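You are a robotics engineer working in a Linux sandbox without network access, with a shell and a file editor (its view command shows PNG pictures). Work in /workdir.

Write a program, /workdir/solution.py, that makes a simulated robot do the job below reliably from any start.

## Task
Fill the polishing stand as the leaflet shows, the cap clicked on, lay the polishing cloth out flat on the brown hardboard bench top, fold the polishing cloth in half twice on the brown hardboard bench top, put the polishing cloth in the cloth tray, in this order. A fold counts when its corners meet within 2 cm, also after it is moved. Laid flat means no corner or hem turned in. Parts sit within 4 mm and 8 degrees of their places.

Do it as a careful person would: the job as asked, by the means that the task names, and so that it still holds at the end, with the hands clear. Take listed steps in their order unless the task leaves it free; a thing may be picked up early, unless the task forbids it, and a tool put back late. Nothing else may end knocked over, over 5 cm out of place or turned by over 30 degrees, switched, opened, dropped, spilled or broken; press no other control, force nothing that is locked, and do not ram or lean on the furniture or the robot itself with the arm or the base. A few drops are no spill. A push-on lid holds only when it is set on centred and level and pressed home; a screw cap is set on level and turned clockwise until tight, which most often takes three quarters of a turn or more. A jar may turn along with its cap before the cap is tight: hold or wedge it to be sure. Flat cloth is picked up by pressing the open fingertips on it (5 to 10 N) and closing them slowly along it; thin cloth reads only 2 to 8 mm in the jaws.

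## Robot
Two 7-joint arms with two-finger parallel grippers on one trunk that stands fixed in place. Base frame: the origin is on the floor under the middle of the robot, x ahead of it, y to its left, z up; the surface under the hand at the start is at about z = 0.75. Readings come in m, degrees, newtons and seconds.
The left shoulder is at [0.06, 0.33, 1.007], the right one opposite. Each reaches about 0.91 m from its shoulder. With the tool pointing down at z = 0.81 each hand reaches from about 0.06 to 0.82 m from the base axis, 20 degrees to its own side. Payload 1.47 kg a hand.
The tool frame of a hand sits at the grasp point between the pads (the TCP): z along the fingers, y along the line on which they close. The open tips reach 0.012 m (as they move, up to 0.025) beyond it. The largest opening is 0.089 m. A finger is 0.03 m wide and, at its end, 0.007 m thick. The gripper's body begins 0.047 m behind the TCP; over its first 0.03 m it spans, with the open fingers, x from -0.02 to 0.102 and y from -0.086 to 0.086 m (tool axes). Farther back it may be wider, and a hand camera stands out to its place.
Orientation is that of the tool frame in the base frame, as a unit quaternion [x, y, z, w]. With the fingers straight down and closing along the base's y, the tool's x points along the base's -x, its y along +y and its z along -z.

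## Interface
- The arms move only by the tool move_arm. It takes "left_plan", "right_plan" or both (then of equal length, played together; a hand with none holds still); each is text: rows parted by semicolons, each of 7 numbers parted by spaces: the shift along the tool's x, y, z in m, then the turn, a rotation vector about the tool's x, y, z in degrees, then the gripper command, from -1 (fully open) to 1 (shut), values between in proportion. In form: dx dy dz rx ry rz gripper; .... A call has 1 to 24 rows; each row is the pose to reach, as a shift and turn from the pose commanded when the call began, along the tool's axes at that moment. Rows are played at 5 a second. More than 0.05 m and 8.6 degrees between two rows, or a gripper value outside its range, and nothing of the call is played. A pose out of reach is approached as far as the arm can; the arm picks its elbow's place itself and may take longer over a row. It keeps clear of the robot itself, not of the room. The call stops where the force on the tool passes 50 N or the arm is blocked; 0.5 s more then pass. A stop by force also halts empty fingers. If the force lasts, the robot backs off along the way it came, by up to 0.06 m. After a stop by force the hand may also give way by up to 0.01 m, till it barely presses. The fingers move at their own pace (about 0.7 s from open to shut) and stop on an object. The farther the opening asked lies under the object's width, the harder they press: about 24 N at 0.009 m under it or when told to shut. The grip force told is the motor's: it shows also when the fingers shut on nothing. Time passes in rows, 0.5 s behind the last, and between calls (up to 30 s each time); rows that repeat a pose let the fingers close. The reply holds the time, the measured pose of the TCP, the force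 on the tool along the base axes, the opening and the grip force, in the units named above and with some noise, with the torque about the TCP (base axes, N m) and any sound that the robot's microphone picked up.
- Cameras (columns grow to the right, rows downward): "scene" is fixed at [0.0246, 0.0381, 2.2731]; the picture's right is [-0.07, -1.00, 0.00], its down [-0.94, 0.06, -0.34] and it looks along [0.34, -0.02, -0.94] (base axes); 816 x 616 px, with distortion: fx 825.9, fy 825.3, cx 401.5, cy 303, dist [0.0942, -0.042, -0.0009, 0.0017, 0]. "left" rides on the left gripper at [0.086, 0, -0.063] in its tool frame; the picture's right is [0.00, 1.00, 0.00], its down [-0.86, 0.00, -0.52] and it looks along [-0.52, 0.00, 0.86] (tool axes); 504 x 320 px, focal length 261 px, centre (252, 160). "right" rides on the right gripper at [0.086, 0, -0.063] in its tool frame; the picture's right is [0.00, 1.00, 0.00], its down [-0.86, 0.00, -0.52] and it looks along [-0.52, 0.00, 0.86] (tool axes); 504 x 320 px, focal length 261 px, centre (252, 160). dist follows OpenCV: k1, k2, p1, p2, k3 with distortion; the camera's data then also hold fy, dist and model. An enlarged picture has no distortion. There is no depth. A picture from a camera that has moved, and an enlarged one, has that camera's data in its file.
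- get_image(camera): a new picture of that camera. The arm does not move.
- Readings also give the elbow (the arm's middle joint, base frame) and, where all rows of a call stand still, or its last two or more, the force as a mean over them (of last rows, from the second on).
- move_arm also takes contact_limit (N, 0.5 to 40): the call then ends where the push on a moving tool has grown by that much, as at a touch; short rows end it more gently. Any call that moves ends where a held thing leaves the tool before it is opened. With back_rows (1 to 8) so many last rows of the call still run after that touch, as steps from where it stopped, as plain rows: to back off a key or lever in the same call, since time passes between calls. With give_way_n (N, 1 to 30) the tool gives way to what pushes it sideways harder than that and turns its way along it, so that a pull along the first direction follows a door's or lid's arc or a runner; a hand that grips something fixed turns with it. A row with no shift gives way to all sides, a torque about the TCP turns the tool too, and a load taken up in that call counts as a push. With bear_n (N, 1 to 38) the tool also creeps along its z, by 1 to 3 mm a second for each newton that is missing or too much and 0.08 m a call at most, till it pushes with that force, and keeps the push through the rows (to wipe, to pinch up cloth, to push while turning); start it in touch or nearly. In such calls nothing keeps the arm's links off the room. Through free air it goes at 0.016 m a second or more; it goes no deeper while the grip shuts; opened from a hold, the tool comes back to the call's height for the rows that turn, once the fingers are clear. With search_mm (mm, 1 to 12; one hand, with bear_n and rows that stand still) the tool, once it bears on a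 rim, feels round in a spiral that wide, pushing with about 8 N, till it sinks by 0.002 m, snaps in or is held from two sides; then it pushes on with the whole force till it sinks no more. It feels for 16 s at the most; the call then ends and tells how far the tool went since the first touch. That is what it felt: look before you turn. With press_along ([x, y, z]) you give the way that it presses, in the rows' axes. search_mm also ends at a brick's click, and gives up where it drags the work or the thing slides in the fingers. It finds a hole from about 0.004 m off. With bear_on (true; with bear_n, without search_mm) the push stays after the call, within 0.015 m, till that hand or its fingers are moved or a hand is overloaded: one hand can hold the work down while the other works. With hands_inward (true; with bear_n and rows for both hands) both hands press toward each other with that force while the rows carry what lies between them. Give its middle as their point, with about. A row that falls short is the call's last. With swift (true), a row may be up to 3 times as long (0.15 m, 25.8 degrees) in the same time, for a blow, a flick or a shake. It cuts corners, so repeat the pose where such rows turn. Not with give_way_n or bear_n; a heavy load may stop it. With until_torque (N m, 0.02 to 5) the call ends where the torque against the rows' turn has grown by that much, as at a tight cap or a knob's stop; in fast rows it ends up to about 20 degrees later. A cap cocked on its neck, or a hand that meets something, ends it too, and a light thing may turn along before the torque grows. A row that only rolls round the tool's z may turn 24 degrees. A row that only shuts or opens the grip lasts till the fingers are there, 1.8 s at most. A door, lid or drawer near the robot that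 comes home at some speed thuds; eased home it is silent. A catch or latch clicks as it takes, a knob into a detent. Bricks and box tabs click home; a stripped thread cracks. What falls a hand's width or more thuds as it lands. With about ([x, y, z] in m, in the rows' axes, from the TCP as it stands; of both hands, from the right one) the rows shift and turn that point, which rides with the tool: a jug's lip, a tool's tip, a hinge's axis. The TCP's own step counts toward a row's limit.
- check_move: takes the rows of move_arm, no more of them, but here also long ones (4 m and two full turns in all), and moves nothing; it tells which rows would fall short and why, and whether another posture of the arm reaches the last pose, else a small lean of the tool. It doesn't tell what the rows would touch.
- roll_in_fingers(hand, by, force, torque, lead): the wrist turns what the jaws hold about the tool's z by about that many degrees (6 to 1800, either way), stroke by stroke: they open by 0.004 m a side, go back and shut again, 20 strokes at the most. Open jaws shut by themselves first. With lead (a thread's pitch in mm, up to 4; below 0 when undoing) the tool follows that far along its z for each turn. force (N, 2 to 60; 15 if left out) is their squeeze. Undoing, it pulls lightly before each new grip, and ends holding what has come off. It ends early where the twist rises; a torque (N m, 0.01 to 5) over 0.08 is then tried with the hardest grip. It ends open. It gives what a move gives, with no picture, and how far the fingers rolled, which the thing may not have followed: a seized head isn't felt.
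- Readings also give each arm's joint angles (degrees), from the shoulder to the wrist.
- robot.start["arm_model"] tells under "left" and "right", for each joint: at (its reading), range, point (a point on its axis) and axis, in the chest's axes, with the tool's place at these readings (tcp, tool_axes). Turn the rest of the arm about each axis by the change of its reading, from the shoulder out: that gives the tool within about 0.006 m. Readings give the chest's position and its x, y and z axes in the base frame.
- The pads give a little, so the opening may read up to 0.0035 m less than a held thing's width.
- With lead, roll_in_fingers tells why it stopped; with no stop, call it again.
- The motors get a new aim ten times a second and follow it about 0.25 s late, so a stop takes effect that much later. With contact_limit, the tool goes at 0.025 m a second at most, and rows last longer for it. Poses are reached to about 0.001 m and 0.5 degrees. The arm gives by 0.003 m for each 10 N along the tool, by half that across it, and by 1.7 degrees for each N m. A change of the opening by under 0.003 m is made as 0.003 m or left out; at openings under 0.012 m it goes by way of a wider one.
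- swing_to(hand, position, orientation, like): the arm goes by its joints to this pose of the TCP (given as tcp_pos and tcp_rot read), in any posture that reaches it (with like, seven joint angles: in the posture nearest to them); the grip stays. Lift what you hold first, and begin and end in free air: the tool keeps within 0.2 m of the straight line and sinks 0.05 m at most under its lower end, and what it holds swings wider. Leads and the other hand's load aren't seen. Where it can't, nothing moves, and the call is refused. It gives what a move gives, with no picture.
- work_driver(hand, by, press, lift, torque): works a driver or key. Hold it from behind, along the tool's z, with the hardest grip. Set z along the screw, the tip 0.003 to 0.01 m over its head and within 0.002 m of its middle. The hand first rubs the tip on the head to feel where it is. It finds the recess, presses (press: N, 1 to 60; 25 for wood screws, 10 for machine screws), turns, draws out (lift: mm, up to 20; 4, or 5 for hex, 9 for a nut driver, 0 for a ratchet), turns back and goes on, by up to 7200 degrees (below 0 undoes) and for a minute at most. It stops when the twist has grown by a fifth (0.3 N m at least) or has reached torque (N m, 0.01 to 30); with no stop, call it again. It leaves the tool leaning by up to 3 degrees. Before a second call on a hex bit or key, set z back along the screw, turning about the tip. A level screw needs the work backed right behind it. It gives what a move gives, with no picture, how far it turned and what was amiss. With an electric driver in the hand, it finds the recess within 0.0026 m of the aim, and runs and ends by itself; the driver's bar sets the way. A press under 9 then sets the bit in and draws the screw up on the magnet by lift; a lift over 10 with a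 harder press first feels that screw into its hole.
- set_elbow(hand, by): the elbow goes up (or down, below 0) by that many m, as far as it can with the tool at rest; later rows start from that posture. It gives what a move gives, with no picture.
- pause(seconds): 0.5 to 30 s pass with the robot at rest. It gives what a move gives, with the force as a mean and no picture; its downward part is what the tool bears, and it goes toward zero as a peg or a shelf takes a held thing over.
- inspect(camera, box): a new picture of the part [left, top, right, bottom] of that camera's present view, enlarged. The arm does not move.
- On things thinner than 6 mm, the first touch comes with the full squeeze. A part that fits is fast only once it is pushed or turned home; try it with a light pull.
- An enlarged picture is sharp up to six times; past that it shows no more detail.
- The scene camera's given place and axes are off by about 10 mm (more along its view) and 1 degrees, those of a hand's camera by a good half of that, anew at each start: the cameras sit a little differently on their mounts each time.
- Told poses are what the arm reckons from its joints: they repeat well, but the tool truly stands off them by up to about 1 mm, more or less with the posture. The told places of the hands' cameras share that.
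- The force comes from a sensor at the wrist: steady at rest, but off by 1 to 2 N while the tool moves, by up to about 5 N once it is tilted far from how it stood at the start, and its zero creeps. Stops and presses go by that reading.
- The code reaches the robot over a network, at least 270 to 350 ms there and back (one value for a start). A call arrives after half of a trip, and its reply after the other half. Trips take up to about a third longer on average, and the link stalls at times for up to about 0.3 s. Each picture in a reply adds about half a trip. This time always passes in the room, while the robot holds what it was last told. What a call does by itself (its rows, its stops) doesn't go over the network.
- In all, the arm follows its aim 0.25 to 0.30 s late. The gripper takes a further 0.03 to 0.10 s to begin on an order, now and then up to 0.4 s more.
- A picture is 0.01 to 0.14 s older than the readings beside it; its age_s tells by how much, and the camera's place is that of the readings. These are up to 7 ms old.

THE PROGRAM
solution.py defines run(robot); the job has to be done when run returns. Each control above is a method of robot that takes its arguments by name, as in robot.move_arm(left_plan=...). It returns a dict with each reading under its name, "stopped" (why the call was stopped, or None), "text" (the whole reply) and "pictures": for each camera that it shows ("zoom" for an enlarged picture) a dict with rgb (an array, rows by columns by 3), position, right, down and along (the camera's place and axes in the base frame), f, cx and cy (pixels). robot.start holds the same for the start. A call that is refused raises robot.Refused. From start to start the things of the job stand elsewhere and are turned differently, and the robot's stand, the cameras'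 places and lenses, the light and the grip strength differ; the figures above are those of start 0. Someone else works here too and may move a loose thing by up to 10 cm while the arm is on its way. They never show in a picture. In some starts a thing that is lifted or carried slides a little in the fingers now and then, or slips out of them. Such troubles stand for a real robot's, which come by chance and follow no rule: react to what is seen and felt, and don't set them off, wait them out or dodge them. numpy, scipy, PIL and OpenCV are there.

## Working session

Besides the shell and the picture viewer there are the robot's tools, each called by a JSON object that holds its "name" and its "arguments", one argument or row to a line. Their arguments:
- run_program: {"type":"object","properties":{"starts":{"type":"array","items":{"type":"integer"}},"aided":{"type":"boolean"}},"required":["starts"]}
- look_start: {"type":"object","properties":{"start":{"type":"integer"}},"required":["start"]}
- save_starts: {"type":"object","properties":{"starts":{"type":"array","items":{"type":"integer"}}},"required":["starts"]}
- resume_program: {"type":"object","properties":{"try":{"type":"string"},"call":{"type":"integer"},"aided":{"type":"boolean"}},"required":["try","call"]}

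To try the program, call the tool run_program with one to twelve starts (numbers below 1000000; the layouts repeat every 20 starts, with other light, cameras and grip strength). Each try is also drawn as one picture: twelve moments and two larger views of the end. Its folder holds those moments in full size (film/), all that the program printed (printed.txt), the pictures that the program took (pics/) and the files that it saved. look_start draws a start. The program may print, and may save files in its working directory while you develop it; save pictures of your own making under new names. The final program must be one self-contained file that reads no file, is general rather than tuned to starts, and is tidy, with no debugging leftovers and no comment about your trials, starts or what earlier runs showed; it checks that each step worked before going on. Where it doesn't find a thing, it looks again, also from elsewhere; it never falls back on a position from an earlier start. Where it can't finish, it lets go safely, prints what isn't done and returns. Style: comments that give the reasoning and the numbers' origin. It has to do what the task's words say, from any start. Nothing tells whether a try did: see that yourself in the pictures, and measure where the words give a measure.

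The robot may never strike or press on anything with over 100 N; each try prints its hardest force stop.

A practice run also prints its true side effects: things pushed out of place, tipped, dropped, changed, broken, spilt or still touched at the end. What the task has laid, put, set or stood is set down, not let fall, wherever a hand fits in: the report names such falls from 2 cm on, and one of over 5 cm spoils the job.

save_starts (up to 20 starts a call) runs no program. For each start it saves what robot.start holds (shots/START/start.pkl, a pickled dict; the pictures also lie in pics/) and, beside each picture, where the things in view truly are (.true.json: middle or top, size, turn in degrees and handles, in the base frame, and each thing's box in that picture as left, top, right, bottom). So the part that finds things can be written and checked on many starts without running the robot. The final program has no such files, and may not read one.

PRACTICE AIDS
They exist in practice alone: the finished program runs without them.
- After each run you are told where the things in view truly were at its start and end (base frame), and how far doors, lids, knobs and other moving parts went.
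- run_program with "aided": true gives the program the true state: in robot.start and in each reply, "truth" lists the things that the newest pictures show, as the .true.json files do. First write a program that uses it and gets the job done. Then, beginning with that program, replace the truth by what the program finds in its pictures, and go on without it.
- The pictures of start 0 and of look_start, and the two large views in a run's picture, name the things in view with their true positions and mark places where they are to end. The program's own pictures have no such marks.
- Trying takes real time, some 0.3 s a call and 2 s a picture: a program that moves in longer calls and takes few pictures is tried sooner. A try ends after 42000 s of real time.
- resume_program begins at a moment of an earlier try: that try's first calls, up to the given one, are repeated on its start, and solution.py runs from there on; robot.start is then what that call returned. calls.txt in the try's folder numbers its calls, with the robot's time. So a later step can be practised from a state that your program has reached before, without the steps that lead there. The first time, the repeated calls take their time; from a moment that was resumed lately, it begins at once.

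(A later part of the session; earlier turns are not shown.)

{"name": "run_program", "arguments": {
  "starts": [0,1,2,3,4,6,7,8,9,13,15,18],
  "aided": true
}}

```text
start 0: the program ran to its end; ended at 412 s after 153 calls; force stops 0; side effects: none; picture: runs/011_start0/film.png
truly, at the start (base frame, m): compound bar middle [0.443, 0.532, 0.78], turned 78.0 degrees; compound bar middle [0.61, 0.577, 0.78], turned 37.0 degrees; compound bar middle [0.295, 0.249, 0.78], turned -43.0 degrees; compound bar middle [0.41, 0.584, 0.78], turned -8.0 degrees; felt wheel middle [0.456, 0.146, 0.76], turned 99.0 degrees; felt wheel middle [0.425, 0.282, 0.76], turned 175.0 degrees; felt wheel middle [0.496, 0.576, 0.76], turned 18.0 degrees; felt wheel middle [0.351, 0.187, 0.76], turned -30.0 degrees; alloy polish middle [0.394, 0.403, 0.795], turned 81.0 degrees; polish cap middle [0.323, 0.332, 0.758], turned -37.0 degrees; polishing cloth middle [0.49, 0.036, 0.77], its own corners [[0.58, 0.094, 0.751], [0.581, -0.023, 0.751], [0.522, -0.059, 0.751], [0.341, 0.056, 0.751]], 32% lying open; brown hardboard bench top top [0.65, 0.01, 0.75], turned -90.0 degrees; polish tray top [0.58, -0.373, 0.754], turned -126.0 degrees; polishing stand middle [0.585, 0.345, 0.769], turned -90.0 degrees; cloth tray middle [0.58, -0.373, 0.765], turned -126.0 degrees
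truly, at the end (base frame, m): compound bar middle [0.443, 0.532, 0.78], turned 78.0 degrees; compound bar middle [0.61, 0.577, 0.78], turned 37.0 degrees; compound bar middle [0.351, 0.529, 0.78], turned -43.0 degrees; compound bar middle [0.41, 0.584, 0.78], turned -8.0 degrees; felt wheel middle [0.739, 0.533, 0.76], turned 13.0 degrees; felt wheel middle [0.425, 0.282, 0.76], turned 175.0 degrees; felt wheel middle [0.496, 0.576, 0.76], turned 18.0 degrees; felt wheel middle [0.732, 0.544, 0.78], turned -14.0 degrees; alloy polish middle [0.394, 0.403, 0.795], turned 81.0 degrees; polish cap middle [0.323, 0.332, 0.758], turned -37.0 degrees; polishing cloth middle [0.654, -0.042, 0.76], its own corners [[0.699, 0.162, 0.751], [0.541, -0.078, 0.77], [0.693, -0.196, 0.769], [0.566, -0.083, 0.751]], 37% lying open; brown hardboard bench top top [0.65, 0.01, 0.75], turned -90.0 degrees; polish tray top [0.58, -0.373, 0.754], turned -126.0 degrees; leaflet middle [0.884, 0.214, 0.883], turned -83.0 degrees; cloth tray middle [0.58, -0.373, 0.765], turned -126.0 degrees; polishing stand middle [0.585, 0.345, 0.769], turned -90.0 degrees

start 1: the program ran to its end; ended at 470 s after 182 calls; force stops 0; side effects: none; picture: runs/011_start1/film.png
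truly, at the start (base frame, m): compound bar middle [0.376, 0.166, 0.78], turned -146.0 degrees; compound bar middle [0.352, 0.261, 0.78], turned -15.0 degrees; compound bar middle [0.415, 0.364, 0.78], turned 7.0 degrees; compound bar middle [0.334, 0.339, 0.78], turned -82.0 degrees; felt wheel middle [0.334, 0.4, 0.76], turned 29.0 degrees; felt wheel middle [0.576, 0.568, 0.76], turned -122.0 degrees; felt wheel middle [0.481, 0.323, 0.76], turned -30.0 degrees; felt wheel middle [0.473, 0.439, 0.76], turned 69.0 degrees; alloy polish middle [0.477, 0.153, 0.795], turned 115.0 degrees; polish cap middle [0.325, 0.131, 0.758], turned 166.0 degrees; polishing cloth middle [0.536, 0.006, 0.769], its own corners [[0.611, 0.093, 0.751], [0.608, -0.05, 0.751], [0.563, -0.114, 0.751], [0.379, 0.035, 0.751]], 36% lying open; brown hardboard bench top top [0.65, 0.01, 0.75], turned -90.0 degrees; polish tray top [0.428, -0.293, 0.754], turned -99.0 degrees; polishing stand middle [0.585, 0.345, 0.769], turned -90.0 degrees; cloth tray middle [0.428, -0.293, 0.765], turned -99.0 degrees; leaflet middle [0.845, 0.301, 0.883], turned -96.0 degrees
truly, at the end (base frame, m): compound bar middle [0.35, 0.528, 0.78], turned -146.0 degrees; compound bar middle [0.409, 0.591, 0.78], turned -17.0 degrees; compound bar middle [0.415, 0.364, 0.78], turned 7.0 degrees; compound bar middle [0.334, 0.339, 0.78], turned -82.0 degrees; felt wheel middle [0.334, 0.4, 0.76], turned 29.0 degrees; felt wheel middle [0.576, 0.568, 0.76], turned -122.0 degrees; felt wheel middle [0.481, 0.323, 0.76], turned -30.0 degrees; felt wheel middle [0.473, 0.439, 0.76], turned 69.0 degrees; alloy polish middle [0.489, 0.589, 0.795], turned 115.0 degrees; polish cap middle [0.43, 0.511, 0.758],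 turned 165.0 degrees; polishing cloth middle [0.427, 0.087, 0.757], its own corners [[0.51, 0.185, 0.764], [0.596, 0.005, 0.751], [0.343, -0.082, 0.751], [0.387, 0.183, 0.787]], 60% lying open; brown hardboard bench top top [0.65, 0.01, 0.75], turned -90.0 degrees; polish tray top [0.428, -0.293, 0.754], turned -99.0 degrees; cloth tray middle [0.428, -0.293, 0.765], turned -99.0 degrees; polishing stand middle [0.585, 0.345, 0.769], turned -90.0 degrees

start 2: the program ran to its end; ended at 510 s after 206 calls; force stops 0; side effects: none; picture: runs/011_start2/film.png
truly, at the start (base frame, m): compound bar middle [0.384, 0.306, 0.78], turned 156.0 degrees; compound bar middle [0.293, 0.133, 0.78], turned -13.0 degrees; compound bar middle [0.417, 0.435, 0.78], turned -173.0 degrees; compound bar middle [0.439, 0.339, 0.78], turned 47.0 degrees; felt wheel middle [0.284, 0.351, 0.76], turned 2.0 degrees; felt wheel middle [0.262, 0.441, 0.76], turned 70.0 degrees; felt wheel middle [0.357, 0.238, 0.76], turned 174.0 degrees; felt wheel middle [0.421, 0.231, 0.76], turned 72.0 degrees; alloy polish middle [0.274, 0.597, 0.795], turned 76.0 degrees; polish cap middle [0.362, 0.391, 0.758], turned -22.0 degrees; polishing cloth middle [0.411, 0.026, 0.769], its own corners [[0.511, 0.065, 0.751], [0.498, -0.041, 0.751], [0.397, -0.094, 0.751], [0.267, 0.09, 0.751]], 34% lying open; brown hardboard bench top top [0.6, 0.06, 0.75], turned -90.0 degrees; polish tray top [0.493, -0.309, 0.754], turned -114.0 degrees; cloth tray middle [0.493, -0.309, 0.765], turned -114.0 degrees; polishing stand middle [0.535, 0.395, 0.769], turned -90.0 degrees; leaflet middle [0.741, 0.331, 0.883], turned -96.0 degrees
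truly, at the end (base frame, m): compound bar middle [0.42, 0.64, 0.78], turned 156.0 degrees; compound bar middle [0.499, 0.639, 0.78], turned -13.0 degrees; compound bar middle [0.417, 0.435, 0.78], turned -173.0 degrees; compound bar middle [0.439, 0.339, 0.78], turned 47.0 degrees; felt wheel middle [0.284, 0.351, 0.76], turned 2.0 degrees; felt wheel middle [0.262, 0.441, 0.76], turned 70.0 degrees; felt wheel middle [0.341, 0.639, 0.76], turned 177.0 degrees; felt wheel middle [0.44, 0.559, 0.76], turned 72.0 degrees; alloy polish middle [0.274, 0.597, 0.795], turned 76.0 degrees; polish cap middle [0.362, 0.391, 0.758], turned -22.0 degrees; polishing cloth middle [0.436, 0.034, 0.753], its own corners [[0.599, 0.091, 0.751], [0.29, 0.112, 0.751], [0.288, 0.107, 0.761], [0.583, 0.106, 0.751]], 51% lying open; brown hardboard bench top top [0.6, 0.06, 0.75], turned -90.0 degrees; polish tray top [0.493, -0.309, 0.754], turned -114.0 degrees; cloth tray middle [0.493, -0.309, 0.765], turned -114.0 degrees; polishing stand middle [0.535, 0.395, 0.769], turned -90.0 degrees

start 3: the program ran to its end; ended at 418 s after 137 calls; force stops 0; side effects: none; picture: runs/011_start3/film.png
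truly, at the start (base frame, m): compound bar middle [0.377, 0.318, 0.78], turned 40.0 degrees; compound bar middle [0.371, 0.194, 0.78], turned -43.0 degrees; compound bar middle [0.505, 0.621, 0.78], turned 14.0 degrees; compound bar middle [0.426, 0.42, 0.78], turned 31.0 degrees; felt wheel middle [0.303, 0.637, 0.76], turned 72.0 degrees; felt wheel middle [0.313, 0.381, 0.76], turned 169.0 degrees; felt wheel middle [0.434, 0.57, 0.76], turned 46.0 degrees; felt wheel middle [0.439, 0.23, 0.76], turned 81.0 degrees; alloy polish middle [0.341, 0.562, 0.795], turned -25.0 degrees; polish cap middle [0.402, 0.478, 0.758], turned -77.0 degrees; polishing cloth middle [0.417, 0.137, 0.771], its own corners [[0.5, 0.193, 0.751], [0.469, 0.068, 0.751], [0.414, 0.043, 0.751], [0.296, 0.131, 0.764]], 25% lying open; brown hardboard bench top top [0.6, 0.11, 0.75], turned -90.0 degrees; polish tray top [0.542, -0.213, 0.754], turned -96.0 degrees; polishing stand middle [0.535, 0.445, 0.769], turned -90.0 degrees; cloth tray middle [0.542, -0.213, 0.765], turned -96.0 degrees; leaflet middle [0.741, 0.493, 0.883], turned -94.0 degrees
truly, at the end (base frame, m): compound bar middle [0.379, 0.69, 0.78], turned 39.0 degrees; compound bar middle [0.462, 0.69, 0.78], turned -43.0 degrees; compound bar middle [0.505, 0.621, 0.78], turned 14.0 degrees; compound bar middle [0.426, 0.42, 0.78], turned 31.0 degrees; felt wheel middle [0.303, 0.637, 0.76], turned 72.0 degrees; felt wheel middle [0.314, 0.39, 0.76], turned -162.0 degrees; felt wheel middle [0.431, 0.563, 0.76], turned 66.0 degrees; felt wheel middle [0.429, 0.282, 0.76], turned 22.0 degrees; alloy polish middle [0.33, 0.568, 0.795], turned -24.0 degrees; polish cap middle [0.338, 0.497, 0.762], turned -84.0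 degrees; polishing cloth middle [0.473, -0.001, 0.758], its own corners [[0.368, -0.026, 0.759], [0.638, -0.087, 0.751], [0.514, -0.03, 0.752], [0.297, 0.115, 0.751]], 61% lying open; brown hardboard bench top top [0.6, 0.11, 0.75], turned -90.0 degrees; polish tray top [0.542, -0.213, 0.754], turned -96.0 degrees; polishing stand middle [0.535, 0.445, 0.769], turned -90.0 degrees; cloth tray middle [0.542, -0.213, 0.765], turned -96.0 degrees

start 4: the program ran to its end; ended at 531 s after 219 calls; force stops 0; side effects: none; picture: runs/011_start4/film.png
truly, at the start (base frame, m): compound bar middle [0.535, 0.431, 0.78], turned 11.0 degrees; compound bar middle [0.511, 0.178, 0.78], turned 107.0 degrees; compound bar middle [0.482, 0.462, 0.78], turned 161.0 degrees; compound bar middle [0.547, 0.593, 0.78], turned 132.0 degrees; felt wheel middle [0.382, 0.402, 0.76], turned -179.0 degrees; felt wheel middle [0.622, 0.232, 0.76], turned 112.0 degrees; felt wheel middle [0.452, 0.255, 0.76], turned -80.0 degrees; felt wheel middle [0.378, 0.173, 0.76], turned 38.0 degrees; alloy polish middle [0.353, 0.624, 0.795], turned -27.0 degrees; polish cap middle [0.43, 0.508, 0.758], turned 141.0 degrees; polishing cloth middle [0.555, 0.031, 0.765], its own corners [[0.668, 0.053, 0.751], [0.664, -0.047, 0.751], [0.544, -0.092, 0.756], [0.413, 0.08, 0.751]], 38% lying open; brown hardboard bench top top [0.7, 0.06, 0.75], turned -90.0 degrees; polish tray top [0.619, -0.285, 0.754], turned -111.0 degrees; cloth tray middle [0.619, -0.285, 0.765], turned -111.0 degrees
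truly, at the end (base frame, m): compound bar middle [0.535, 0.431, 0.78], turned 11.0 degrees; compound bar middle [0.48, 0.639, 0.78], turned 107.0 degrees; compound bar middle [0.482, 0.462, 0.78], turned 161.0 degrees; compound bar middle [0.547, 0.593, 0.78], turned 132.0 degrees; felt wheel middle [0.382, 0.402, 0.76], turned -179.0 degrees; felt wheel middle [0.748, 0.476, 0.76], turned 120.0 degrees; felt wheel middle [0.733, 0.541, 0.76], turned -76.0 degrees; felt wheel middle [0.479, 0.38, 0.76], turned 39.0 degrees; alloy polish middle [0.353, 0.624, 0.795], turned -27.0 degrees; polish cap middle [0.43, 0.508, 0.758], turned 141.0 degrees; polishing cloth middle [0.568, 0.048, 0.753], its own corners [[0.669, 0.179, 0.751], [0.4, 0.025, 0.761], [0.399, 0.037, 0.759], [0.667, 0.19, 0.754]], 52% lying open; brown hardboard bench top top [0.7, 0.06, 0.75], turned -90.0 degrees; polish tray top [0.619, -0.285, 0.754], turned -111.0 degrees; polishing stand middle [0.635, 0.395, 0.769], turned -90.0 degrees; cloth tray middle [0.619, -0.285, 0.765], turned -111.0 degrees

start 6: the program ran to its end; ended at 445 s after 168 calls; force stops 0; side effects: none; picture: runs/011_start6/film.png
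truly, at the start (base frame, m): compound bar middle [0.348, 0.623, 0.78], turned -122.0 degrees; compound bar middle [0.427, 0.589, 0.78], turned 112.0 degrees; compound bar middle [0.408, 0.483, 0.78], turned 10.0 degrees; compound bar middle [0.413, 0.437, 0.78], turned 6.0 degrees; felt wheel middle [0.525, 0.611, 0.76], turned -13.0 degrees; felt wheel middle [0.499, 0.686, 0.76], turned 5.0 degrees; felt wheel middle [0.485, 0.492, 0.76], turned -177.0 degrees; felt wheel middle [0.451, 0.374, 0.76], turned -154.0 degrees; alloy polish middle [0.36, 0.356, 0.795], turned 46.0 degrees; polish cap middle [0.656, 0.755, 0.758], turned 175.0 degrees; polishing cloth middle [0.516, 0.191, 0.768], its own corners [[0.612, 0.216, 0.756], [0.615, 0.12, 0.751], [0.533, 0.084, 0.751], [0.367, 0.232, 0.751]], 34% lying open; brown hardboard bench top top [0.7, 0.21, 0.75], turned -90.0 degrees; polish tray top [0.621, -0.076, 0.754], turned -86.0 degrees; cloth tray middle [0.621, -0.076, 0.765], turned -86.0 degrees; polishing stand middle [0.635, 0.545, 0.769], turned -90.0 degrees
truly, at the end (base frame, m): compound bar middle [0.348, 0.623, 0.78], turned -122.0 degrees; compound bar middle [0.427, 0.589, 0.78], turned 112.0 degrees; compound bar middle [0.408, 0.483, 0.78], turned 10.0 degrees; compound bar middle [0.501, 0.79, 0.78], turned 8.0 degrees; felt wheel middle [0.525, 0.611, 0.76], turned -13.0 degrees; felt wheel middle [0.499, 0.686, 0.76], turned 5.0 degrees; felt wheel middle [0.485, 0.492, 0.76], turned -177.0 degrees; felt wheel middle [0.421, 0.79, 0.76], turned -151.0 degrees; alloy polish middle [0.581, 0.79, 0.795], turned 46.0 degrees; polish cap middle [0.656, 0.755, 0.758], turned 175.0 degrees; polishing cloth middle [0.426, 0.221, 0.755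], its own corners [[0.397, 0.04, 0.751], [0.506, 0.229, 0.753], [0.364, 0.393, 0.76], [0.591, 0.204, 0.754]], 57% lying open; brown hardboard bench top top [0.7, 0.21, 0.75], turned -90.0 degrees; polish tray top [0.621, -0.076, 0.754], turned -86.0 degrees; cloth tray middle [0.621, -0.076, 0.765], turned -86.0 degrees; polishing stand middle [0.635, 0.545, 0.769], turned -90.0 degrees

start 7: the program ran to its end; ended at 392 s after 153 calls; force stops 0; side effects: none; picture: runs/011_start7/film.png
truly, at the start (base frame, m): compound bar middle [0.485, 0.385, 0.78], turned -56.0 degrees; compound bar middle [0.446, 0.717, 0.78], turned -19.0 degrees; compound bar middle [0.314, 0.28, 0.78], turned 150.0 degrees; compound bar middle [0.436, 0.546, 0.78], turned -9.0 degrees; felt wheel middle [0.314, 0.473, 0.76], turned 2.0 degrees; felt wheel middle [0.307, 0.703, 0.76], turned -1.0 degrees; felt wheel middle [0.537, 0.319, 0.76], turned -156.0 degrees; alloy polish middle [0.368, 0.538, 0.795], turned -138.0 degrees; polish cap middle [0.404, 0.625, 0.758], turned 141.0 degrees; polishing cloth middle [0.467, 0.185, 0.768], its own corners [[0.57, 0.223, 0.757], [0.56, 0.111, 0.751], [0.467, 0.08, 0.751], [0.322, 0.223, 0.751]], 32% lying open; brown hardboard bench top top [0.6, 0.21, 0.75], turned -90.0 degrees; polish tray top [0.414, -0.181, 0.754], turned -70.0 degrees; polishing stand middle [0.535, 0.545, 0.769], turned -90.0 degrees; leaflet middle [0.735, 0.508, 0.883], turned -89.0 degrees; cloth tray middle [0.414, -0.181, 0.765], turned -70.0 degrees
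truly, at the end (base frame, m): compound bar middle [0.419, 0.79, 0.78], turned -56.0 degrees; compound bar middle [0.446, 0.717, 0.78], turned -19.0 degrees; compound bar middle [0.499, 0.789, 0.78], turned 149.0 degrees; compound bar middle [0.436, 0.546, 0.78], turned -9.0 degrees; felt wheel middle [0.628, 0.756, 0.767], turned 50.0 degrees; felt wheel middle [0.284, 0.585, 0.76], turned -15.0 degrees; felt wheel middle [0.307, 0.703, 0.76], turned -1.0 degrees; felt wheel middle [0.34, 0.79, 0.76], turned -156.0 degrees; alloy polish middle [0.368, 0.538, 0.795], turned -138.0 degrees; polish cap middle [0.404, 0.625, 0.758], turned 141.0 degrees; polishing cloth middle [0.441, 0.205, 0.762], its own corners [[0.58, 0.188, 0.757], [0.299, 0.223, 0.769], [0.372, 0.117, 0.758], [0.536, 0.238, 0.751]], 35% lying open; brown hardboard bench top top [0.6, 0.21, 0.75], turned -90.0 degrees; polish tray top [0.414, -0.181, 0.754], turned -70.0 degrees; cloth tray middle [0.414, -0.181, 0.765], turned -70.0 degrees; polishing stand middle [0.535, 0.545, 0.769], turned -90.0 degrees

start 8: the program ran to its end; ended at 619 s after 204 calls; force stops 0; side effects: none; picture: runs/011_start8/film.png
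truly, at the start (base frame, m): compound bar middle [0.407, 0.577, 0.78], turned -81.0 degrees; compound bar middle [0.487, 0.552, 0.78], turned 59.0 degrees; compound bar middle [0.435, 0.62, 0.78], turned 92.0 degrees; compound bar middle [0.397, 0.401, 0.78], turned -20.0 degrees; felt wheel middle [0.393, 0.299, 0.76], turned -91.0 degrees; felt wheel middle [0.611, 0.309, 0.76], turned 108.0 degrees; felt wheel middle [0.53, 0.635, 0.76], turned -146.0 degrees; felt wheel middle [0.496, 0.415, 0.76], turned 5.0 degrees; alloy polish middle [0.521, 0.774, 0.795], turned 166.0 degrees; polish cap middle [0.497, 0.486, 0.758], turned -84.0 degrees; polishing cloth middle [0.531, 0.24, 0.773], its own corners [[0.626, 0.276, 0.751], [0.586, 0.175, 0.751], [0.517, 0.133, 0.751], [0.406, 0.276, 0.751]], 29% lying open; brown hardboard bench top top [0.7, 0.21, 0.75], turned -90.0 degrees; polish tray top [0.46, -0.071, 0.754], turned -92.0 degrees; cloth tray middle [0.46, -0.071, 0.765], turned -92.0 degrees; polishing stand middle [0.635, 0.545, 0.769], turned -90.0 degrees
truly, at the end (base frame, m): compound bar middle [0.407, 0.577, 0.78], turned -81.0 degrees; compound bar middle [0.487, 0.552, 0.78], turned 59.0 degrees; compound bar middle [0.435, 0.62, 0.78], turned 92.0 degrees; compound bar middle [0.599, 0.791, 0.78], turned -20.0 degrees; felt wheel middle [0.481, 0.711, 0.76], turned -90.0 degrees; felt wheel middle [0.401, 0.71, 0.76], turned 107.0 degrees; felt wheel middle [0.53, 0.635, 0.76], turned -146.0 degrees; felt wheel middle [0.441, 0.791, 0.76], turned 4.0 degrees; alloy polish middle [0.525, 0.778, 0.795], turned 166.0 degrees; polish cap middle [0.497, 0.486, 0.758], turned -84.0 degrees; polishing cloth middle [0.452, -0.055, 0.764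], its own corners [[0.468, 0.044, 0.804], [0.537, -0.039, 0.758], [0.523, -0.007, 0.761], [0.41, 0.024, 0.796]], 33% lying open; brown hardboard bench top top [0.7, 0.21, 0.75], turned -90.0 degrees; polish tray top [0.46, -0.071, 0.754], turned -92.0 degrees; cloth tray middle [0.46, -0.071, 0.765], turned -92.0 degrees

start 9: the program ran to its end; ended at 487 s after 167 calls; force stops 0; side effects: none; picture: runs/011_start9/film.png
truly, at the start (base frame, m): compound bar middle [0.46, 0.356, 0.78], turned -104.0 degrees; compound bar middle [0.46, 0.477, 0.78], turned -99.0 degrees; compound bar middle [0.506, 0.641, 0.78], turned -2.0 degrees; compound bar middle [0.496, 0.572, 0.78], turned -88.0 degrees; felt wheel middle [0.31, 0.32, 0.76], turned 52.0 degrees; felt wheel middle [0.36, 0.219, 0.76], turned 109.0 degrees; felt wheel middle [0.413, 0.553, 0.76], turned 13.0 degrees; felt wheel middle [0.418, 0.653, 0.76], turned 35.0 degrees; alloy polish middle [0.36, 0.406, 0.795], turned -174.0 degrees; polish cap middle [0.621, 0.308, 0.758], turned -57.0 degrees; polishing cloth middle [0.459, 0.151, 0.768], its own corners [[0.523, 0.228, 0.751], [0.534, 0.099, 0.751], [0.503, 0.04, 0.756], [0.3, 0.167, 0.751]], 38% lying open; brown hardboard bench top top [0.65, 0.16, 0.75], turned -90.0 degrees; polish tray top [0.474, -0.081, 0.754], turned -88.0 degrees; polishing stand middle [0.585, 0.495, 0.769], turned -90.0 degrees; cloth tray middle [0.474, -0.081, 0.765], turned -88.0 degrees; leaflet middle [0.824, 0.452, 0.883], turned -100.0 degrees
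truly, at the end (base frame, m): compound bar middle [0.47, 0.739, 0.78], turned -104.0 degrees; compound bar middle [0.46, 0.477, 0.78], turned -99.0 degrees; compound bar middle [0.506, 0.641, 0.78], turned -2.0 degrees; compound bar middle [0.496, 0.572, 0.78], turned -88.0 degrees; felt wheel middle [0.391, 0.738, 0.76], turned 52.0 degrees; felt wheel middle [0.349, 0.62, 0.76], turned 108.0 degrees; felt wheel middle [0.413, 0.553, 0.76], turned 13.0 degrees; felt wheel middle [0.418, 0.653, 0.76], turned 35.0 degrees; alloy polish middle [0.551, 0.739, 0.795], turned -174.0 degrees; polish cap middle [0.35, 0.499, 0.758], turned -56.0 degrees; polishing cloth middle [0.444, 0.223, 0.765], its own corners [[0.318, 0.141, 0.757], [0.507, 0.186, 0.753], [0.555, 0.225, 0.751], [0.541, 0.203, 0.751]], 28% lying open; brown hardboard bench top top [0.65, 0.16, 0.75], turned -90.0 degrees; polish tray top [0.474, -0.081, 0.754], turned -88.0 degrees; cloth tray middle [0.474, -0.081, 0.765], turned -88.0 degrees; polishing stand middle [0.585, 0.495, 0.769], turned -90.0 degrees

start 13: the program ran to its end; ended at 380 s after 141 calls; force stops 0; side effects: none; picture: runs/011_start13/film.png
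truly, at the start (base frame, m): compound bar middle [0.438, 0.307, 0.78], turned -90.0 degrees; compound bar middle [0.347, 0.317, 0.78], turned 100.0 degrees; compound bar middle [0.322, 0.478, 0.78], turned 45.0 degrees; compound bar middle [0.292, 0.403, 0.78], turned -77.0 degrees; felt wheel middle [0.413, 0.559, 0.76], turned -140.0 degrees; felt wheel middle [0.359, 0.641, 0.76], turned 60.0 degrees; felt wheel middle [0.368, 0.38, 0.76], turned 15.0 degrees; felt wheel middle [0.281, 0.314, 0.76], turned 156.0 degrees; alloy polish middle [0.41, 0.486, 0.795], turned -91.0 degrees; polish cap middle [0.366, 0.22, 0.758], turned -41.0 degrees; polishing cloth middle [0.433, 0.028, 0.766], its own corners [[0.536, 0.059, 0.751], [0.513, -0.034, 0.751], [0.443, -0.087, 0.751], [0.288, 0.041, 0.751]], 34% lying open; brown hardboard bench top top [0.6, 0.06, 0.75], turned -90.0 degrees; polish tray top [0.465, -0.278, 0.754], turned -63.0 degrees; polishing stand middle [0.535, 0.395, 0.769], turned -90.0 degrees; cloth tray middle [0.465, -0.278, 0.765], turned -63.0 degrees
truly, at the end (base frame, m): compound bar middle [0.407, 0.333, 0.762], turned -130.0 degrees; compound bar middle [0.5, 0.639, 0.78], turned 100.0 degrees; compound bar middle [0.322, 0.478, 0.78], turned 45.0 degrees; compound bar middle [0.292, 0.403, 0.78], turned -77.0 degrees; felt wheel middle [0.413, 0.559, 0.76], turned -140.0 degrees; felt wheel middle [0.359, 0.641, 0.76], turned 60.0 degrees; felt wheel middle [0.368, 0.38, 0.76], turned 15.0 degrees; felt wheel middle [0.704, 0.616, 0.76], turned -177.0 degrees; alloy polish middle [0.41, 0.486, 0.795], turned -91.0 degrees; polish cap middle [0.712, 0.617, 0.778], turned -69.0 degrees; polishing cloth middle [0.297, 0.098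, 0.764], its own corners [[0.249, -0.01, 0.757], [0.276, 0.233, 0.752], [0.423, 0.192, 0.751], [0.231, 0.027, 0.762]], 35% lying open; brown hardboard bench top top [0.6, 0.06, 0.75], turned -90.0 degrees; polish tray top [0.465, -0.279, 0.754], turned -63.0 degrees; cloth tray middle [0.465, -0.279, 0.765], turned -63.0 degrees; polishing stand middle [0.535, 0.395, 0.769], turned -90.0 degrees

start 15: the program ran to its end; ended at 599 s after 237 calls; force stops 0; side effects: none; picture: runs/011_start15/film.png
truly, at the start (base frame, m): compound bar middle [0.279, 0.45, 0.78], turned -176.0 degrees; compound bar middle [0.435, 0.383, 0.78], turned 17.0 degrees; compound bar middle [0.313, 0.347, 0.78], turned -71.0 degrees; compound bar middle [0.426, 0.254, 0.78], turned -132.0 degrees; felt wheel middle [0.504, 0.512, 0.76], turned 179.0 degrees; felt wheel middle [0.558, 0.113, 0.76], turned -154.0 degrees; felt wheel middle [0.317, 0.272, 0.76], turned -82.0 degrees; felt wheel middle [0.37, 0.379, 0.76], turned -164.0 degrees; alloy polish middle [0.31, 0.12, 0.795], turned 35.0 degrees; polish cap middle [0.44, 0.565, 0.758], turned -136.0 degrees; polishing cloth middle [0.486, -0.035, 0.77], its own corners [[0.562, 0.034, 0.751], [0.602, -0.061, 0.751], [0.501, -0.171, 0.771], [0.363, 0.015, 0.751]], 36% lying open; brown hardboard bench top top [0.6, 0.01, 0.75], turned -90.0 degrees; polish tray top [0.538, -0.281, 0.754], turned -70.0 degrees; polishing stand middle [0.535, 0.345, 0.769], turned -90.0 degrees; leaflet middle [0.763, 0.248, 0.883], turned -88.0 degrees; cloth tray middle [0.538, -0.281, 0.765], turned -70.0 degrees
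truly, at the end (base frame, m): compound bar middle [0.279, 0.45, 0.78], turned -176.0 degrees; compound bar middle [0.435, 0.383, 0.78], turned 17.0 degrees; compound bar middle [0.313, 0.347, 0.78], turned -71.0 degrees; compound bar middle [0.301, 0.531, 0.78], turned -131.0 degrees; felt wheel middle [0.504, 0.512, 0.76], turned 179.0 degrees; felt wheel middle [0.733, 0.581, 0.76], turned -172.0 degrees; felt wheel middle [0.381, 0.51, 0.76], turned -84.0 degrees; felt wheel middle [0.37, 0.379, 0.76], turned -164.0 degrees; alloy polish middle [0.36, 0.591, 0.795], turned 36.0 degrees; polish cap middle [0.44, 0.565, 0.758], turned -136.0 degrees; polishing cloth middle [0.426, 0.054, 0.754], its own corners [[0.496, 0.133, 0.751], [0.475, 0.115, 0.751], [0.471, 0.13, 0.751], [0.495, 0.129, 0.753]], 27% lying open; brown hardboard bench top top [0.6, 0.01, 0.75], turned -90.0 degrees; polish tray top [0.538, -0.283, 0.754], turned -71.0 degrees; cloth tray middle [0.538, -0.283, 0.765], turned -71.0 degrees

start 18: the program ran to its end; ended at 452 s after 178 calls; force stops 0; side effects: none; picture: runs/011_start18/film.png
truly, at the start (base frame, m): compound bar middle [0.443, 0.394, 0.78], turned 17.0 degrees; compound bar middle [0.586, 0.325, 0.78], turned -77.0 degrees; compound bar middle [0.474, 0.611, 0.78], turned -174.0 degrees; compound bar middle [0.512, 0.411, 0.78], turned 166.0 degrees; felt wheel middle [0.442, 0.526, 0.76], turned 58.0 degrees; felt wheel middle [0.499, 0.347, 0.76], turned 169.0 degrees; felt wheel middle [0.424, 0.323, 0.76], turned -26.0 degrees; felt wheel middle [0.603, 0.251, 0.76], turned 153.0 degrees; alloy polish middle [0.66, 0.639, 0.795], turned -6.0 degrees; polish cap middle [0.41,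 0.228, 0.758], turned 149.0 degrees; polishing cloth middle [0.672, 0.131, 0.772], its own corners [[0.751, 0.197, 0.751], [0.739, 0.067, 0.751], [0.703, 0.014, 0.751], [0.519, 0.185, 0.751]], 34% lying open; brown hardboard bench top top [0.75, 0.11, 0.75], turned -90.0 degrees; polish tray top [0.574, -0.254, 0.754], turned -95.0 degrees; polishing stand middle [0.685, 0.445, 0.769], turned -90.0 degrees; cloth tray middle [0.574, -0.254, 0.765], turned -95.0 degrees
truly, at the end (base frame, m): compound bar middle [0.443, 0.394, 0.78], turned 17.0 degrees; compound bar middle [0.59, 0.69, 0.78], turned -77.0 degrees; compound bar middle [0.474, 0.611, 0.78], turned -174.0 degrees; compound bar middle [0.512, 0.411, 0.78], turned 166.0 degrees; felt wheel middle [0.442, 0.526, 0.76], turned 58.0 degrees; felt wheel middle [0.59, 0.61, 0.76], turned 169.0 degrees; felt wheel middle [0.51, 0.69, 0.76], turned -26.0 degrees; felt wheel middle [0.529, 0.551, 0.76], turned 154.0 degrees; alloy polish middle [0.664, 0.642, 0.795], turned -9.0 degrees; polish cap middle [0.736, 0.602, 0.758], turned -94.0 degrees; polishing cloth middle [0.485, 0.055, 0.761], its own corners [[0.535, 0.019, 0.756], [0.643, -0.024, 0.751], [0.383, 0.055, 0.751], [0.392, 0.195, 0.763]], 40% lying open; brown hardboard bench top top [0.75, 0.11, 0.75], turned -90.0 degrees; polish tray top [0.574, -0.254, 0.754], turned -95.0 degrees; cloth tray middle [0.574, -0.254, 0.765], turned -95.0 degrees; polishing stand middle [0.685, 0.445, 0.769], turned -90.0 degrees
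```

```bash
cd /workdir && cat > dev/tops.sh <<'E'
#!/bin/bash
# tops.sh run cols scale starts... : one row of top views for each start
r=$1; c=$2; sc=$3; shift 3
python3 - "$r" "$c" "$sc" "$@" <<'P'
import sys,glob,cv2,numpy as np
r,c,sc=sys.argv[1],int(sys.argv[2]),float(sys.argv[3]); rows=[]; w=int(461*sc)
for s in sys.argv[4:]:
    F=sorted(glob.glob('/workdir/runs/%s_start%s/top_*.png'%(r,s)))
    for k in range(0,max(1,len(F)),c):
        row=np.zeros((w,w*c,3),np.uint8)
        for i,f in enumerate(F[k:k+c]):
            im=cv2.resize(cv2.imread(f),(w,w),interpolation=cv2.INTER_AREA)
            cv2.putText(im,s+':'+f.split('top_')[1][:-4],(2,12),0,0.42,(255,255,255),1); row[:,i*w:(i+1)*w]=im
        rows.append(row)
cv2.imwrite('/tmp/m.png',np.vstack(rows))
P
E
chmod +x dev/tops.sh; dev/tops.sh 011 12 0.36 0 1 2 3 4 6 7 8 9 13 15 18; for s in 0 1 2; do echo "== $s"; sed -n '/cleared/,$p' runs/011_start$s/log.txt | cut -c1-150 | grep -v "TRUE"; done
```

```text
== 0
cleared 3 115.4
   SHORT clock: 116.6 |         left hand out of reach, approached as far as the arm can: row 1 (row 1: the arm is stretched; short by 0.028 m and 0.0
right mount [-0.0042  0.0017 -0.0009  0.0019 -0.0069  0.0081] 211
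tray [ 0.5843 -0.3727] 53.82894356943022 0.680816517696479
site [0.5348 0.0047] [ 0.04  -0.005] -0.030118241152279592
VARIANT 0 release 0 crease air 0
LOOK heap t=147 n=62 area 0.299 sides 202 139 225 96 diag 223 259 wav 36 whole True flat False flaws 2.8 1.8 1.3
  spread cost 7.8 sense -1 angle 74 [ 72.0726 109.4206] [-45.  20.] [0. 0.] [0.3758 0.0431] [ 0.5587 -0.0077]
   differs 0.03 0.08
   landed l h 1.1 F 7 r h 1.7 F 6
   pinch l w 2.8 r w 6.0
   taut at 289 pull 0.8 w 2.8 2.4
   laid None 0.0028 0.0024
LOOK spread t=198 n=78 area 0.468 sides 87 278 287 249 diag 353 251 wav 35 whole True flat False flaws 1.8 2.7 1.0
  spread cost 4.1 sense 1 angle -42 [-53.7824  97.5579] [ 45. 135.] [0. 0.] [0.6965 0.166 ] [0.5479 0.0037]
   differs 0.00 0.01
   landed l h 1.8 F 7 r h 1.7 F 8
   pinch l w 13.2 r w 2.4
   STOP call 84 stopped in row 3 (right hand): the held thing left the tool; the commanded pose is now the measured one
   taut at 290 pull -0.4 w 2.8 0.0
   laid None 0.0028 0.0
LOOK spread t=244 n=92 area 0.430 sides 277 196 254 84 diag 303 286 wav 19 whole True flat False flaws 2.3 1.6 2.4 2.2 1.3 2.8
  spread cost 4.6 sense 1 angle 64 [-77.0196  18.3084] [-135.  -45.] [0. 0.] [0.3659 0.1559] [0.508  0.0857]
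   differs 0.01 0.05
   landed l h 1.1 F 7 r h 0.8 F 6
   pinch l w 10.8 r w 9.2
   taut at 154 pull 3.0 w 3.6 2.8
   laid None 0.0036 0.0028
LOOK spread t=282 n=104 area 0.472 sides 151 169 300 187 diag 251 302 wav 29 whole True flat False flaws 2.6 2.9 1.3 0.8
  spread cost 5.7 sense -1 angle 36 [-5.4699 72.4761] [-45.  45.] [0. 0.] [0.3749 0.08  ] [ 0.5191 -0.1188]
   differs 0.00 0.00
   landed l h 1.2 F 8 r h 1.3 F 8
   pinch l w 2.8 r w 8.8
   STOP call 110 stopped in row 3 (right hand): the held thing left the tool; the commanded pose is now the measured one
   taut at 289 pull 0.2 w 2.4 0.0
   laid None 0.0024 0.0
LOOK spread t=330 n=122 area 0.428 sides 359 55 256 266 diag 373 285 wav 23 whole False flat False flaws 2.8 2.2 0.8
  gather left [0.4707 0.2204] 20.18727509285101 0.0
   landed l h 1.2 F 8
   pinch l w 3.2
LOOK gather t=365 n=135 area 0.279 sides 208 127 235 125 diag 176 313 wav 33 whole True flat False flaws 2.2 2.4 1.6 1.8 3.0 2.3
  spread cost 6.3 sense -1 angle -87 [-147.49  -73.89] [-45.  45.] [0. 0.] [0.664  0.0043] [ 0.4008 -0.0117]
   differs 0.01 0.12
   landed l h 2.3 F 6 r h 0.3 F 5
   pinch l w 2.4 r w 3.6
   taut at 290 pull 0.6 w 2.0 3.2
   laid None 0.002 0.0032
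LOOK spread t=411 n=153 area 0.342 sides 371 139 162 229 diag 306 294 wav 34 whole True flat False flaws 1.7 2.9 2.4 2.2
end 410.6 35.707894883
== 1
cleared 4 131.0
right mount [ 0.0028 -0.0047  0.0024  0.0018 -0.0048 -0.0032] 383
tray [ 0.4268 -0.2901] 81.27044844252363 0.7020850598759748
site [0.5133 0.0351] [0.02  0.025] -0.1915339654235521
VARIANT 1 release 1 crease air 1
LOOK heap t=162 n=69 area 0.328 sides 222 127 124 238 diag 260 222 wav 79 whole True flat False flaws 2.5 2.5 2.2 2.6 2.7 1.3
  spread cost 5.0 sense 1 angle 56 [-121.4375  -25.5056] [-135.  -45.] [0. 0.] [0.4115 0.015 ] [ 0.548  -0.0778]
   differs 0.00 0.07
   landed l h 0.8 F 8 r h 1.3 F 8
   pinch l w 2.5 r w 3.2
   taut at 246 pull 1.8 w 2.5 3.2
   laid None 0.0025 0.0032
LOOK spread t=211 n=87 area 0.693 sides 258 232 267 302 diag 392 352 wav 39 whole True flat False flaws 0.9 1.1 1.7
  spread cost 2.9 sense -1 angle -6 [-26.4424  47.099 ] [-20.  45.] [0. 0.] [0.6022 0.1459] [ 0.584  -0.0327]
   differs 0.00 0.05
   landed l h 0.2 F 7 r h 1.7 F 7
   pinch l w 2.5 r w 3.2
   taut at 171 pull 17.2 w 2.5 3.2
   laid None 0.0025 0.0032
LOOK spread t=248 n=103 area 0.805 sides 301 276 213 301 diag 359 406 wav 28 whole True flat False flaws 1.7 0.8
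  spread cost 5.7 sense 1 angle 2 [ 51.9651 -16.2691] [ 45. -45.] [0. 0.] [0.4086 0.1198] [ 0.4158 -0.117 ]
   differs 0.02 0.00
   landed l h 0.6 F 9 r h 1.2 F 8
   pinch l w 2.7 r w 3.5
   taut at 233 pull 3.6 w 2.7 2.7
   laid None 0.0025 0.0027
LOOK spread t=289 n=119 area 1.011 sides 316 293 311 303 diag 422 442 wav 21 whole True flat False flaws 0.8 2.3 2.8 0.9 1.4
  spread cost 2.5 sense 1 angle -2 [ 43.1765 -43.8347] [ 45. -45.] [0. 0.] [0.3666 0.1659] [ 0.3592 -0.0919]
   differs 0.00 0.00
   landed l h 0.7 F 10 r h 1.6 F 9
   pinch l w 3.2 r w 0.0
   landed r h 0.2 F 7
   pinch r w 7.3
   SHORT clock: 327.5 |                 left joints allow a turn about the tool's z of: [250.0, -110.0] | right joints allow a turn about the tool's z
   taut at 260 pull 5.0 w 3.2 2.0
   laid fell short 0.0032 0.002
LOOK spread t=353 n=143 area 0.300 sides 322 123 246 89 diag 306 293 wav 17 whole True flat False flaws 1.2 1.5 2.7 1.3
  spread cost 5.3 sense 1 angle 3 [-155.8869  -33.6876] [-160.  -45.] [0. 0.] [0.6964 0.2066] [ 0.7084 -0.0258]
   differs 0.03 0.00
   landed l h 1.9 F 6 r h 4.6 F 1
   pinch l w 8.0 r w 4.0
   taut at 227 pull 4.0 w 7.3 2.7
   laid None 0.0073 0.0027
LOOK spread t=409 n=161 area 0.437 sides 301 101 243 231 diag 272 334 wav 24 whole True flat False flaws 1.3 1.2 2.8
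  spread cost 4.4 sense 1 angle -2 [ 57.6151 129.0154] [ 45. 135.] [0. 0.] [0.3531 0.1324] [ 0.3455 -0.0756]
   differs 0.01 0.02
   landed l h 2.2 F 6 r h 1.2 F 11
   pinch l w 3.5 r w 0.0
   landed r h 1.7 F 5
   pinch r w 2.5
   taut at 208 pull 3.2 w 3.5 2.5
   laid None 0.0035 0.0025
LOOK spread t=469 n=182 area 0.598 sides 230 268 256 178 diag 301 349 wav 30 whole True flat False flaws 1.6 1.4 0.8 2.6
end 468.9 39.730253241
== 2
cleared 4 124.5
right mount [ 0.0031  0.0058  0.0017 -0.0038 -0.0067 -0.0019] 270
tray [ 0.4975 -0.3076] 66.14575508037763 0.6910123542963366
site [0.4342 0.0551] [-0.01  -0.005] -0.14925206107717584
VARIANT 2 release 2 crease air 0
LOOK heap t=152 n=67 area 0.316 sides 157 122 238 172 diag 219 265 wav 55 whole True flat False flaws 2.5 2.7 2.6 0.8 1.1 2.7 1.3
  spread cost 3.0 sense 1 angle 42 [-132.1887   -7.2627] [-135.  -45.] [0. 0.] [0.2958 0.0634] [ 0.4016 -0.0536]
   differs 0.04 0.03
   landed l h 2.0 F 8 r h 1.2 F 8
   pinch l w 2.9 r w 13.7
   taut at 220 pull 1.3 w 2.3 13.7
   laid None 0.0023 0.0137
LOOK spread t=196 n=86 area 0.832 sides 275 233 312 286 diag 393 388 wav 23 whole True flat False flaws 2.7 2.8 1.3 1.0 1.8
  spread cost 3.3 sense -1 angle -3 [-26.3197  53.6245] [-20.  45.] [6. 0.] [0.5481 0.1448] [ 0.5386 -0.0397]
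   differs 0.01 0.00
   landed l h 2.3 F 7 r h 1.5 F 8
   pinch l w 2.9 r w 3.2
   taut at 228 pull 1.3 w 3.2 3.2
   laid None 0.0032 0.0032
LOOK spread t=236 n=102 area 1.006 sides 304 300 300 315 diag 421 441 wav 10 whole True flat False flaws 1.3 2.3 1.0 1.4
  spread cost 3.0 sense 1 angle 4 [ 54.3428 -38.9879] [ 45. -45.] [0. 0.] [0.3227 0.1549] [ 0.3392 -0.094 ]
   differs 0.02 0.00
   landed l h 1.7 F 10 r h 1.3 F 8
   pinch l w 2.3 r w 2.3
   taut at 247 pull 2.6 w 2.3 2.3
   laid None 0.0023 0.0023
LOOK spread t=273 n=117 area 1.006 sides 303 304 310 294 diag 437 419 wav 10 whole True flat False flaws 1.2 1.5 0.9 2.8
  spread cost 2.5 sense -1 angle -6 [-50.0337  40.0339] [-45.  45.] [0. 0.] [0.5512 0.1604] [ 0.527  -0.0858]
   differs 0.01 0.02
   landed l h 1.5 F 9 r h 1.5 F 8
   pinch l w 0.0 r w 2.3
   landed l h 1.2 F 8
   pinch l w 12.8
   taut at 241 pull 14.2 w 12.8 2.3
   laid None 0.0128 0.0023
LOOK spread t=319 n=136 area 0.970 sides 303 293 273 303 diag 411 417 wav 17 whole True flat False flaws 1.2 1.4 2.6 2.2
  spread cost 3.4 sense 1 angle 89 [-52.1314  42.9018] [-135.  -45.] [0. 0.] [ 0.3415 -0.0577] [ 0.5855 -0.0618]
   differs 0.00 0.02
   landed l h 1.2 F 7 r h 1.3 F 8
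   pinch l w 3.2 r w 3.6
   taut at 249 pull 1.9 w 2.9 2.3
   laid None 0.0029 0.0029
LOOK spread t=362 n=153 area 0.997 sides 287 293 307 310 diag 424 422 wav 16 whole True flat False flaws 0.9 1.2 1.7 1.7
  smooth [4. 6.] [-11. -17.]
LOOK smooth t=377 n=161 area 1.021 sides 312 308 310 315 diag 436 445 wav 5 whole True flat True flaws 1.3 1.3 1.1 1.6
  fold angle 94 to 90 start 0.230 [3.9182 3.9182] [0. 0.] [0.2581 0.0312] [0.5376 0.0504]
   differs 0.00 0.00
   landed l h 1.5 F 10 r h 1.6 F 7
   pinch l w 2.3 r w 2.9
   taut at 285 pull 1.6 w 2.3 2.3
   laid None 0.0023 0.0023
LOOK fold_once t=416 n=176 area 0.504 sides 328 151 314 149 diag 357 351 wav 5 whole True flat False flaws 1.2 0.6 1.1 1.2
FOLD2 0.06 7
  fold angle 1 to 0 start 0.230 [ 90.7345 -89.2655] [-8. -8.] [0.4329 0.0973] [ 0.4344 -0.0191]
   differs 0.05 0.00
   landed l h 3.4 F 9 r h 3.4 F 8
   pinch l w 2.9 r w 4.3
LOOK fold_again t=447 n=186 area 0.508 sides 316 152 301 157 diag 346 344 wav 10 whole True flat False flaws 1.5 0.6 2.4 1.3
FOLD2 0.075 10
  fold angle 1 to 0 start 0.230 [ 90.5876 -89.4124] [0. 0.] [0.4314 0.0962] [ 0.4327 -0.026 ]
   differs 0.01 0.00
   landed l h 2.2 F 10 r h 1.6 F 11
   pinch l w 4.3 r w 3.6
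LOOK fold_again t=477 n=196 area 0.503 sides 311 145 299 158 diag 338 342 wav 16 whole True flat False flaws 0.7 1.1 1.2
FOLD2 0.06 14
  fold angle -1 to 0 start 0.230 [ 89.132 -90.868] [-8. -8.] [0.4386 0.0973] [ 0.4368 -0.0241]
   differs 0.01 0.00
   landed l h 2.9 F 12 r h 3.1 F 14
   pinch l w 14.8 r w 4.0
LOOK fold_again t=509 n=206 area 0.500 sides 307 152 297 158 diag 338 340 wav 17 whole True flat False flaws 1.2 0.9 2.8 1.7
end 508.8 31.350389525
```

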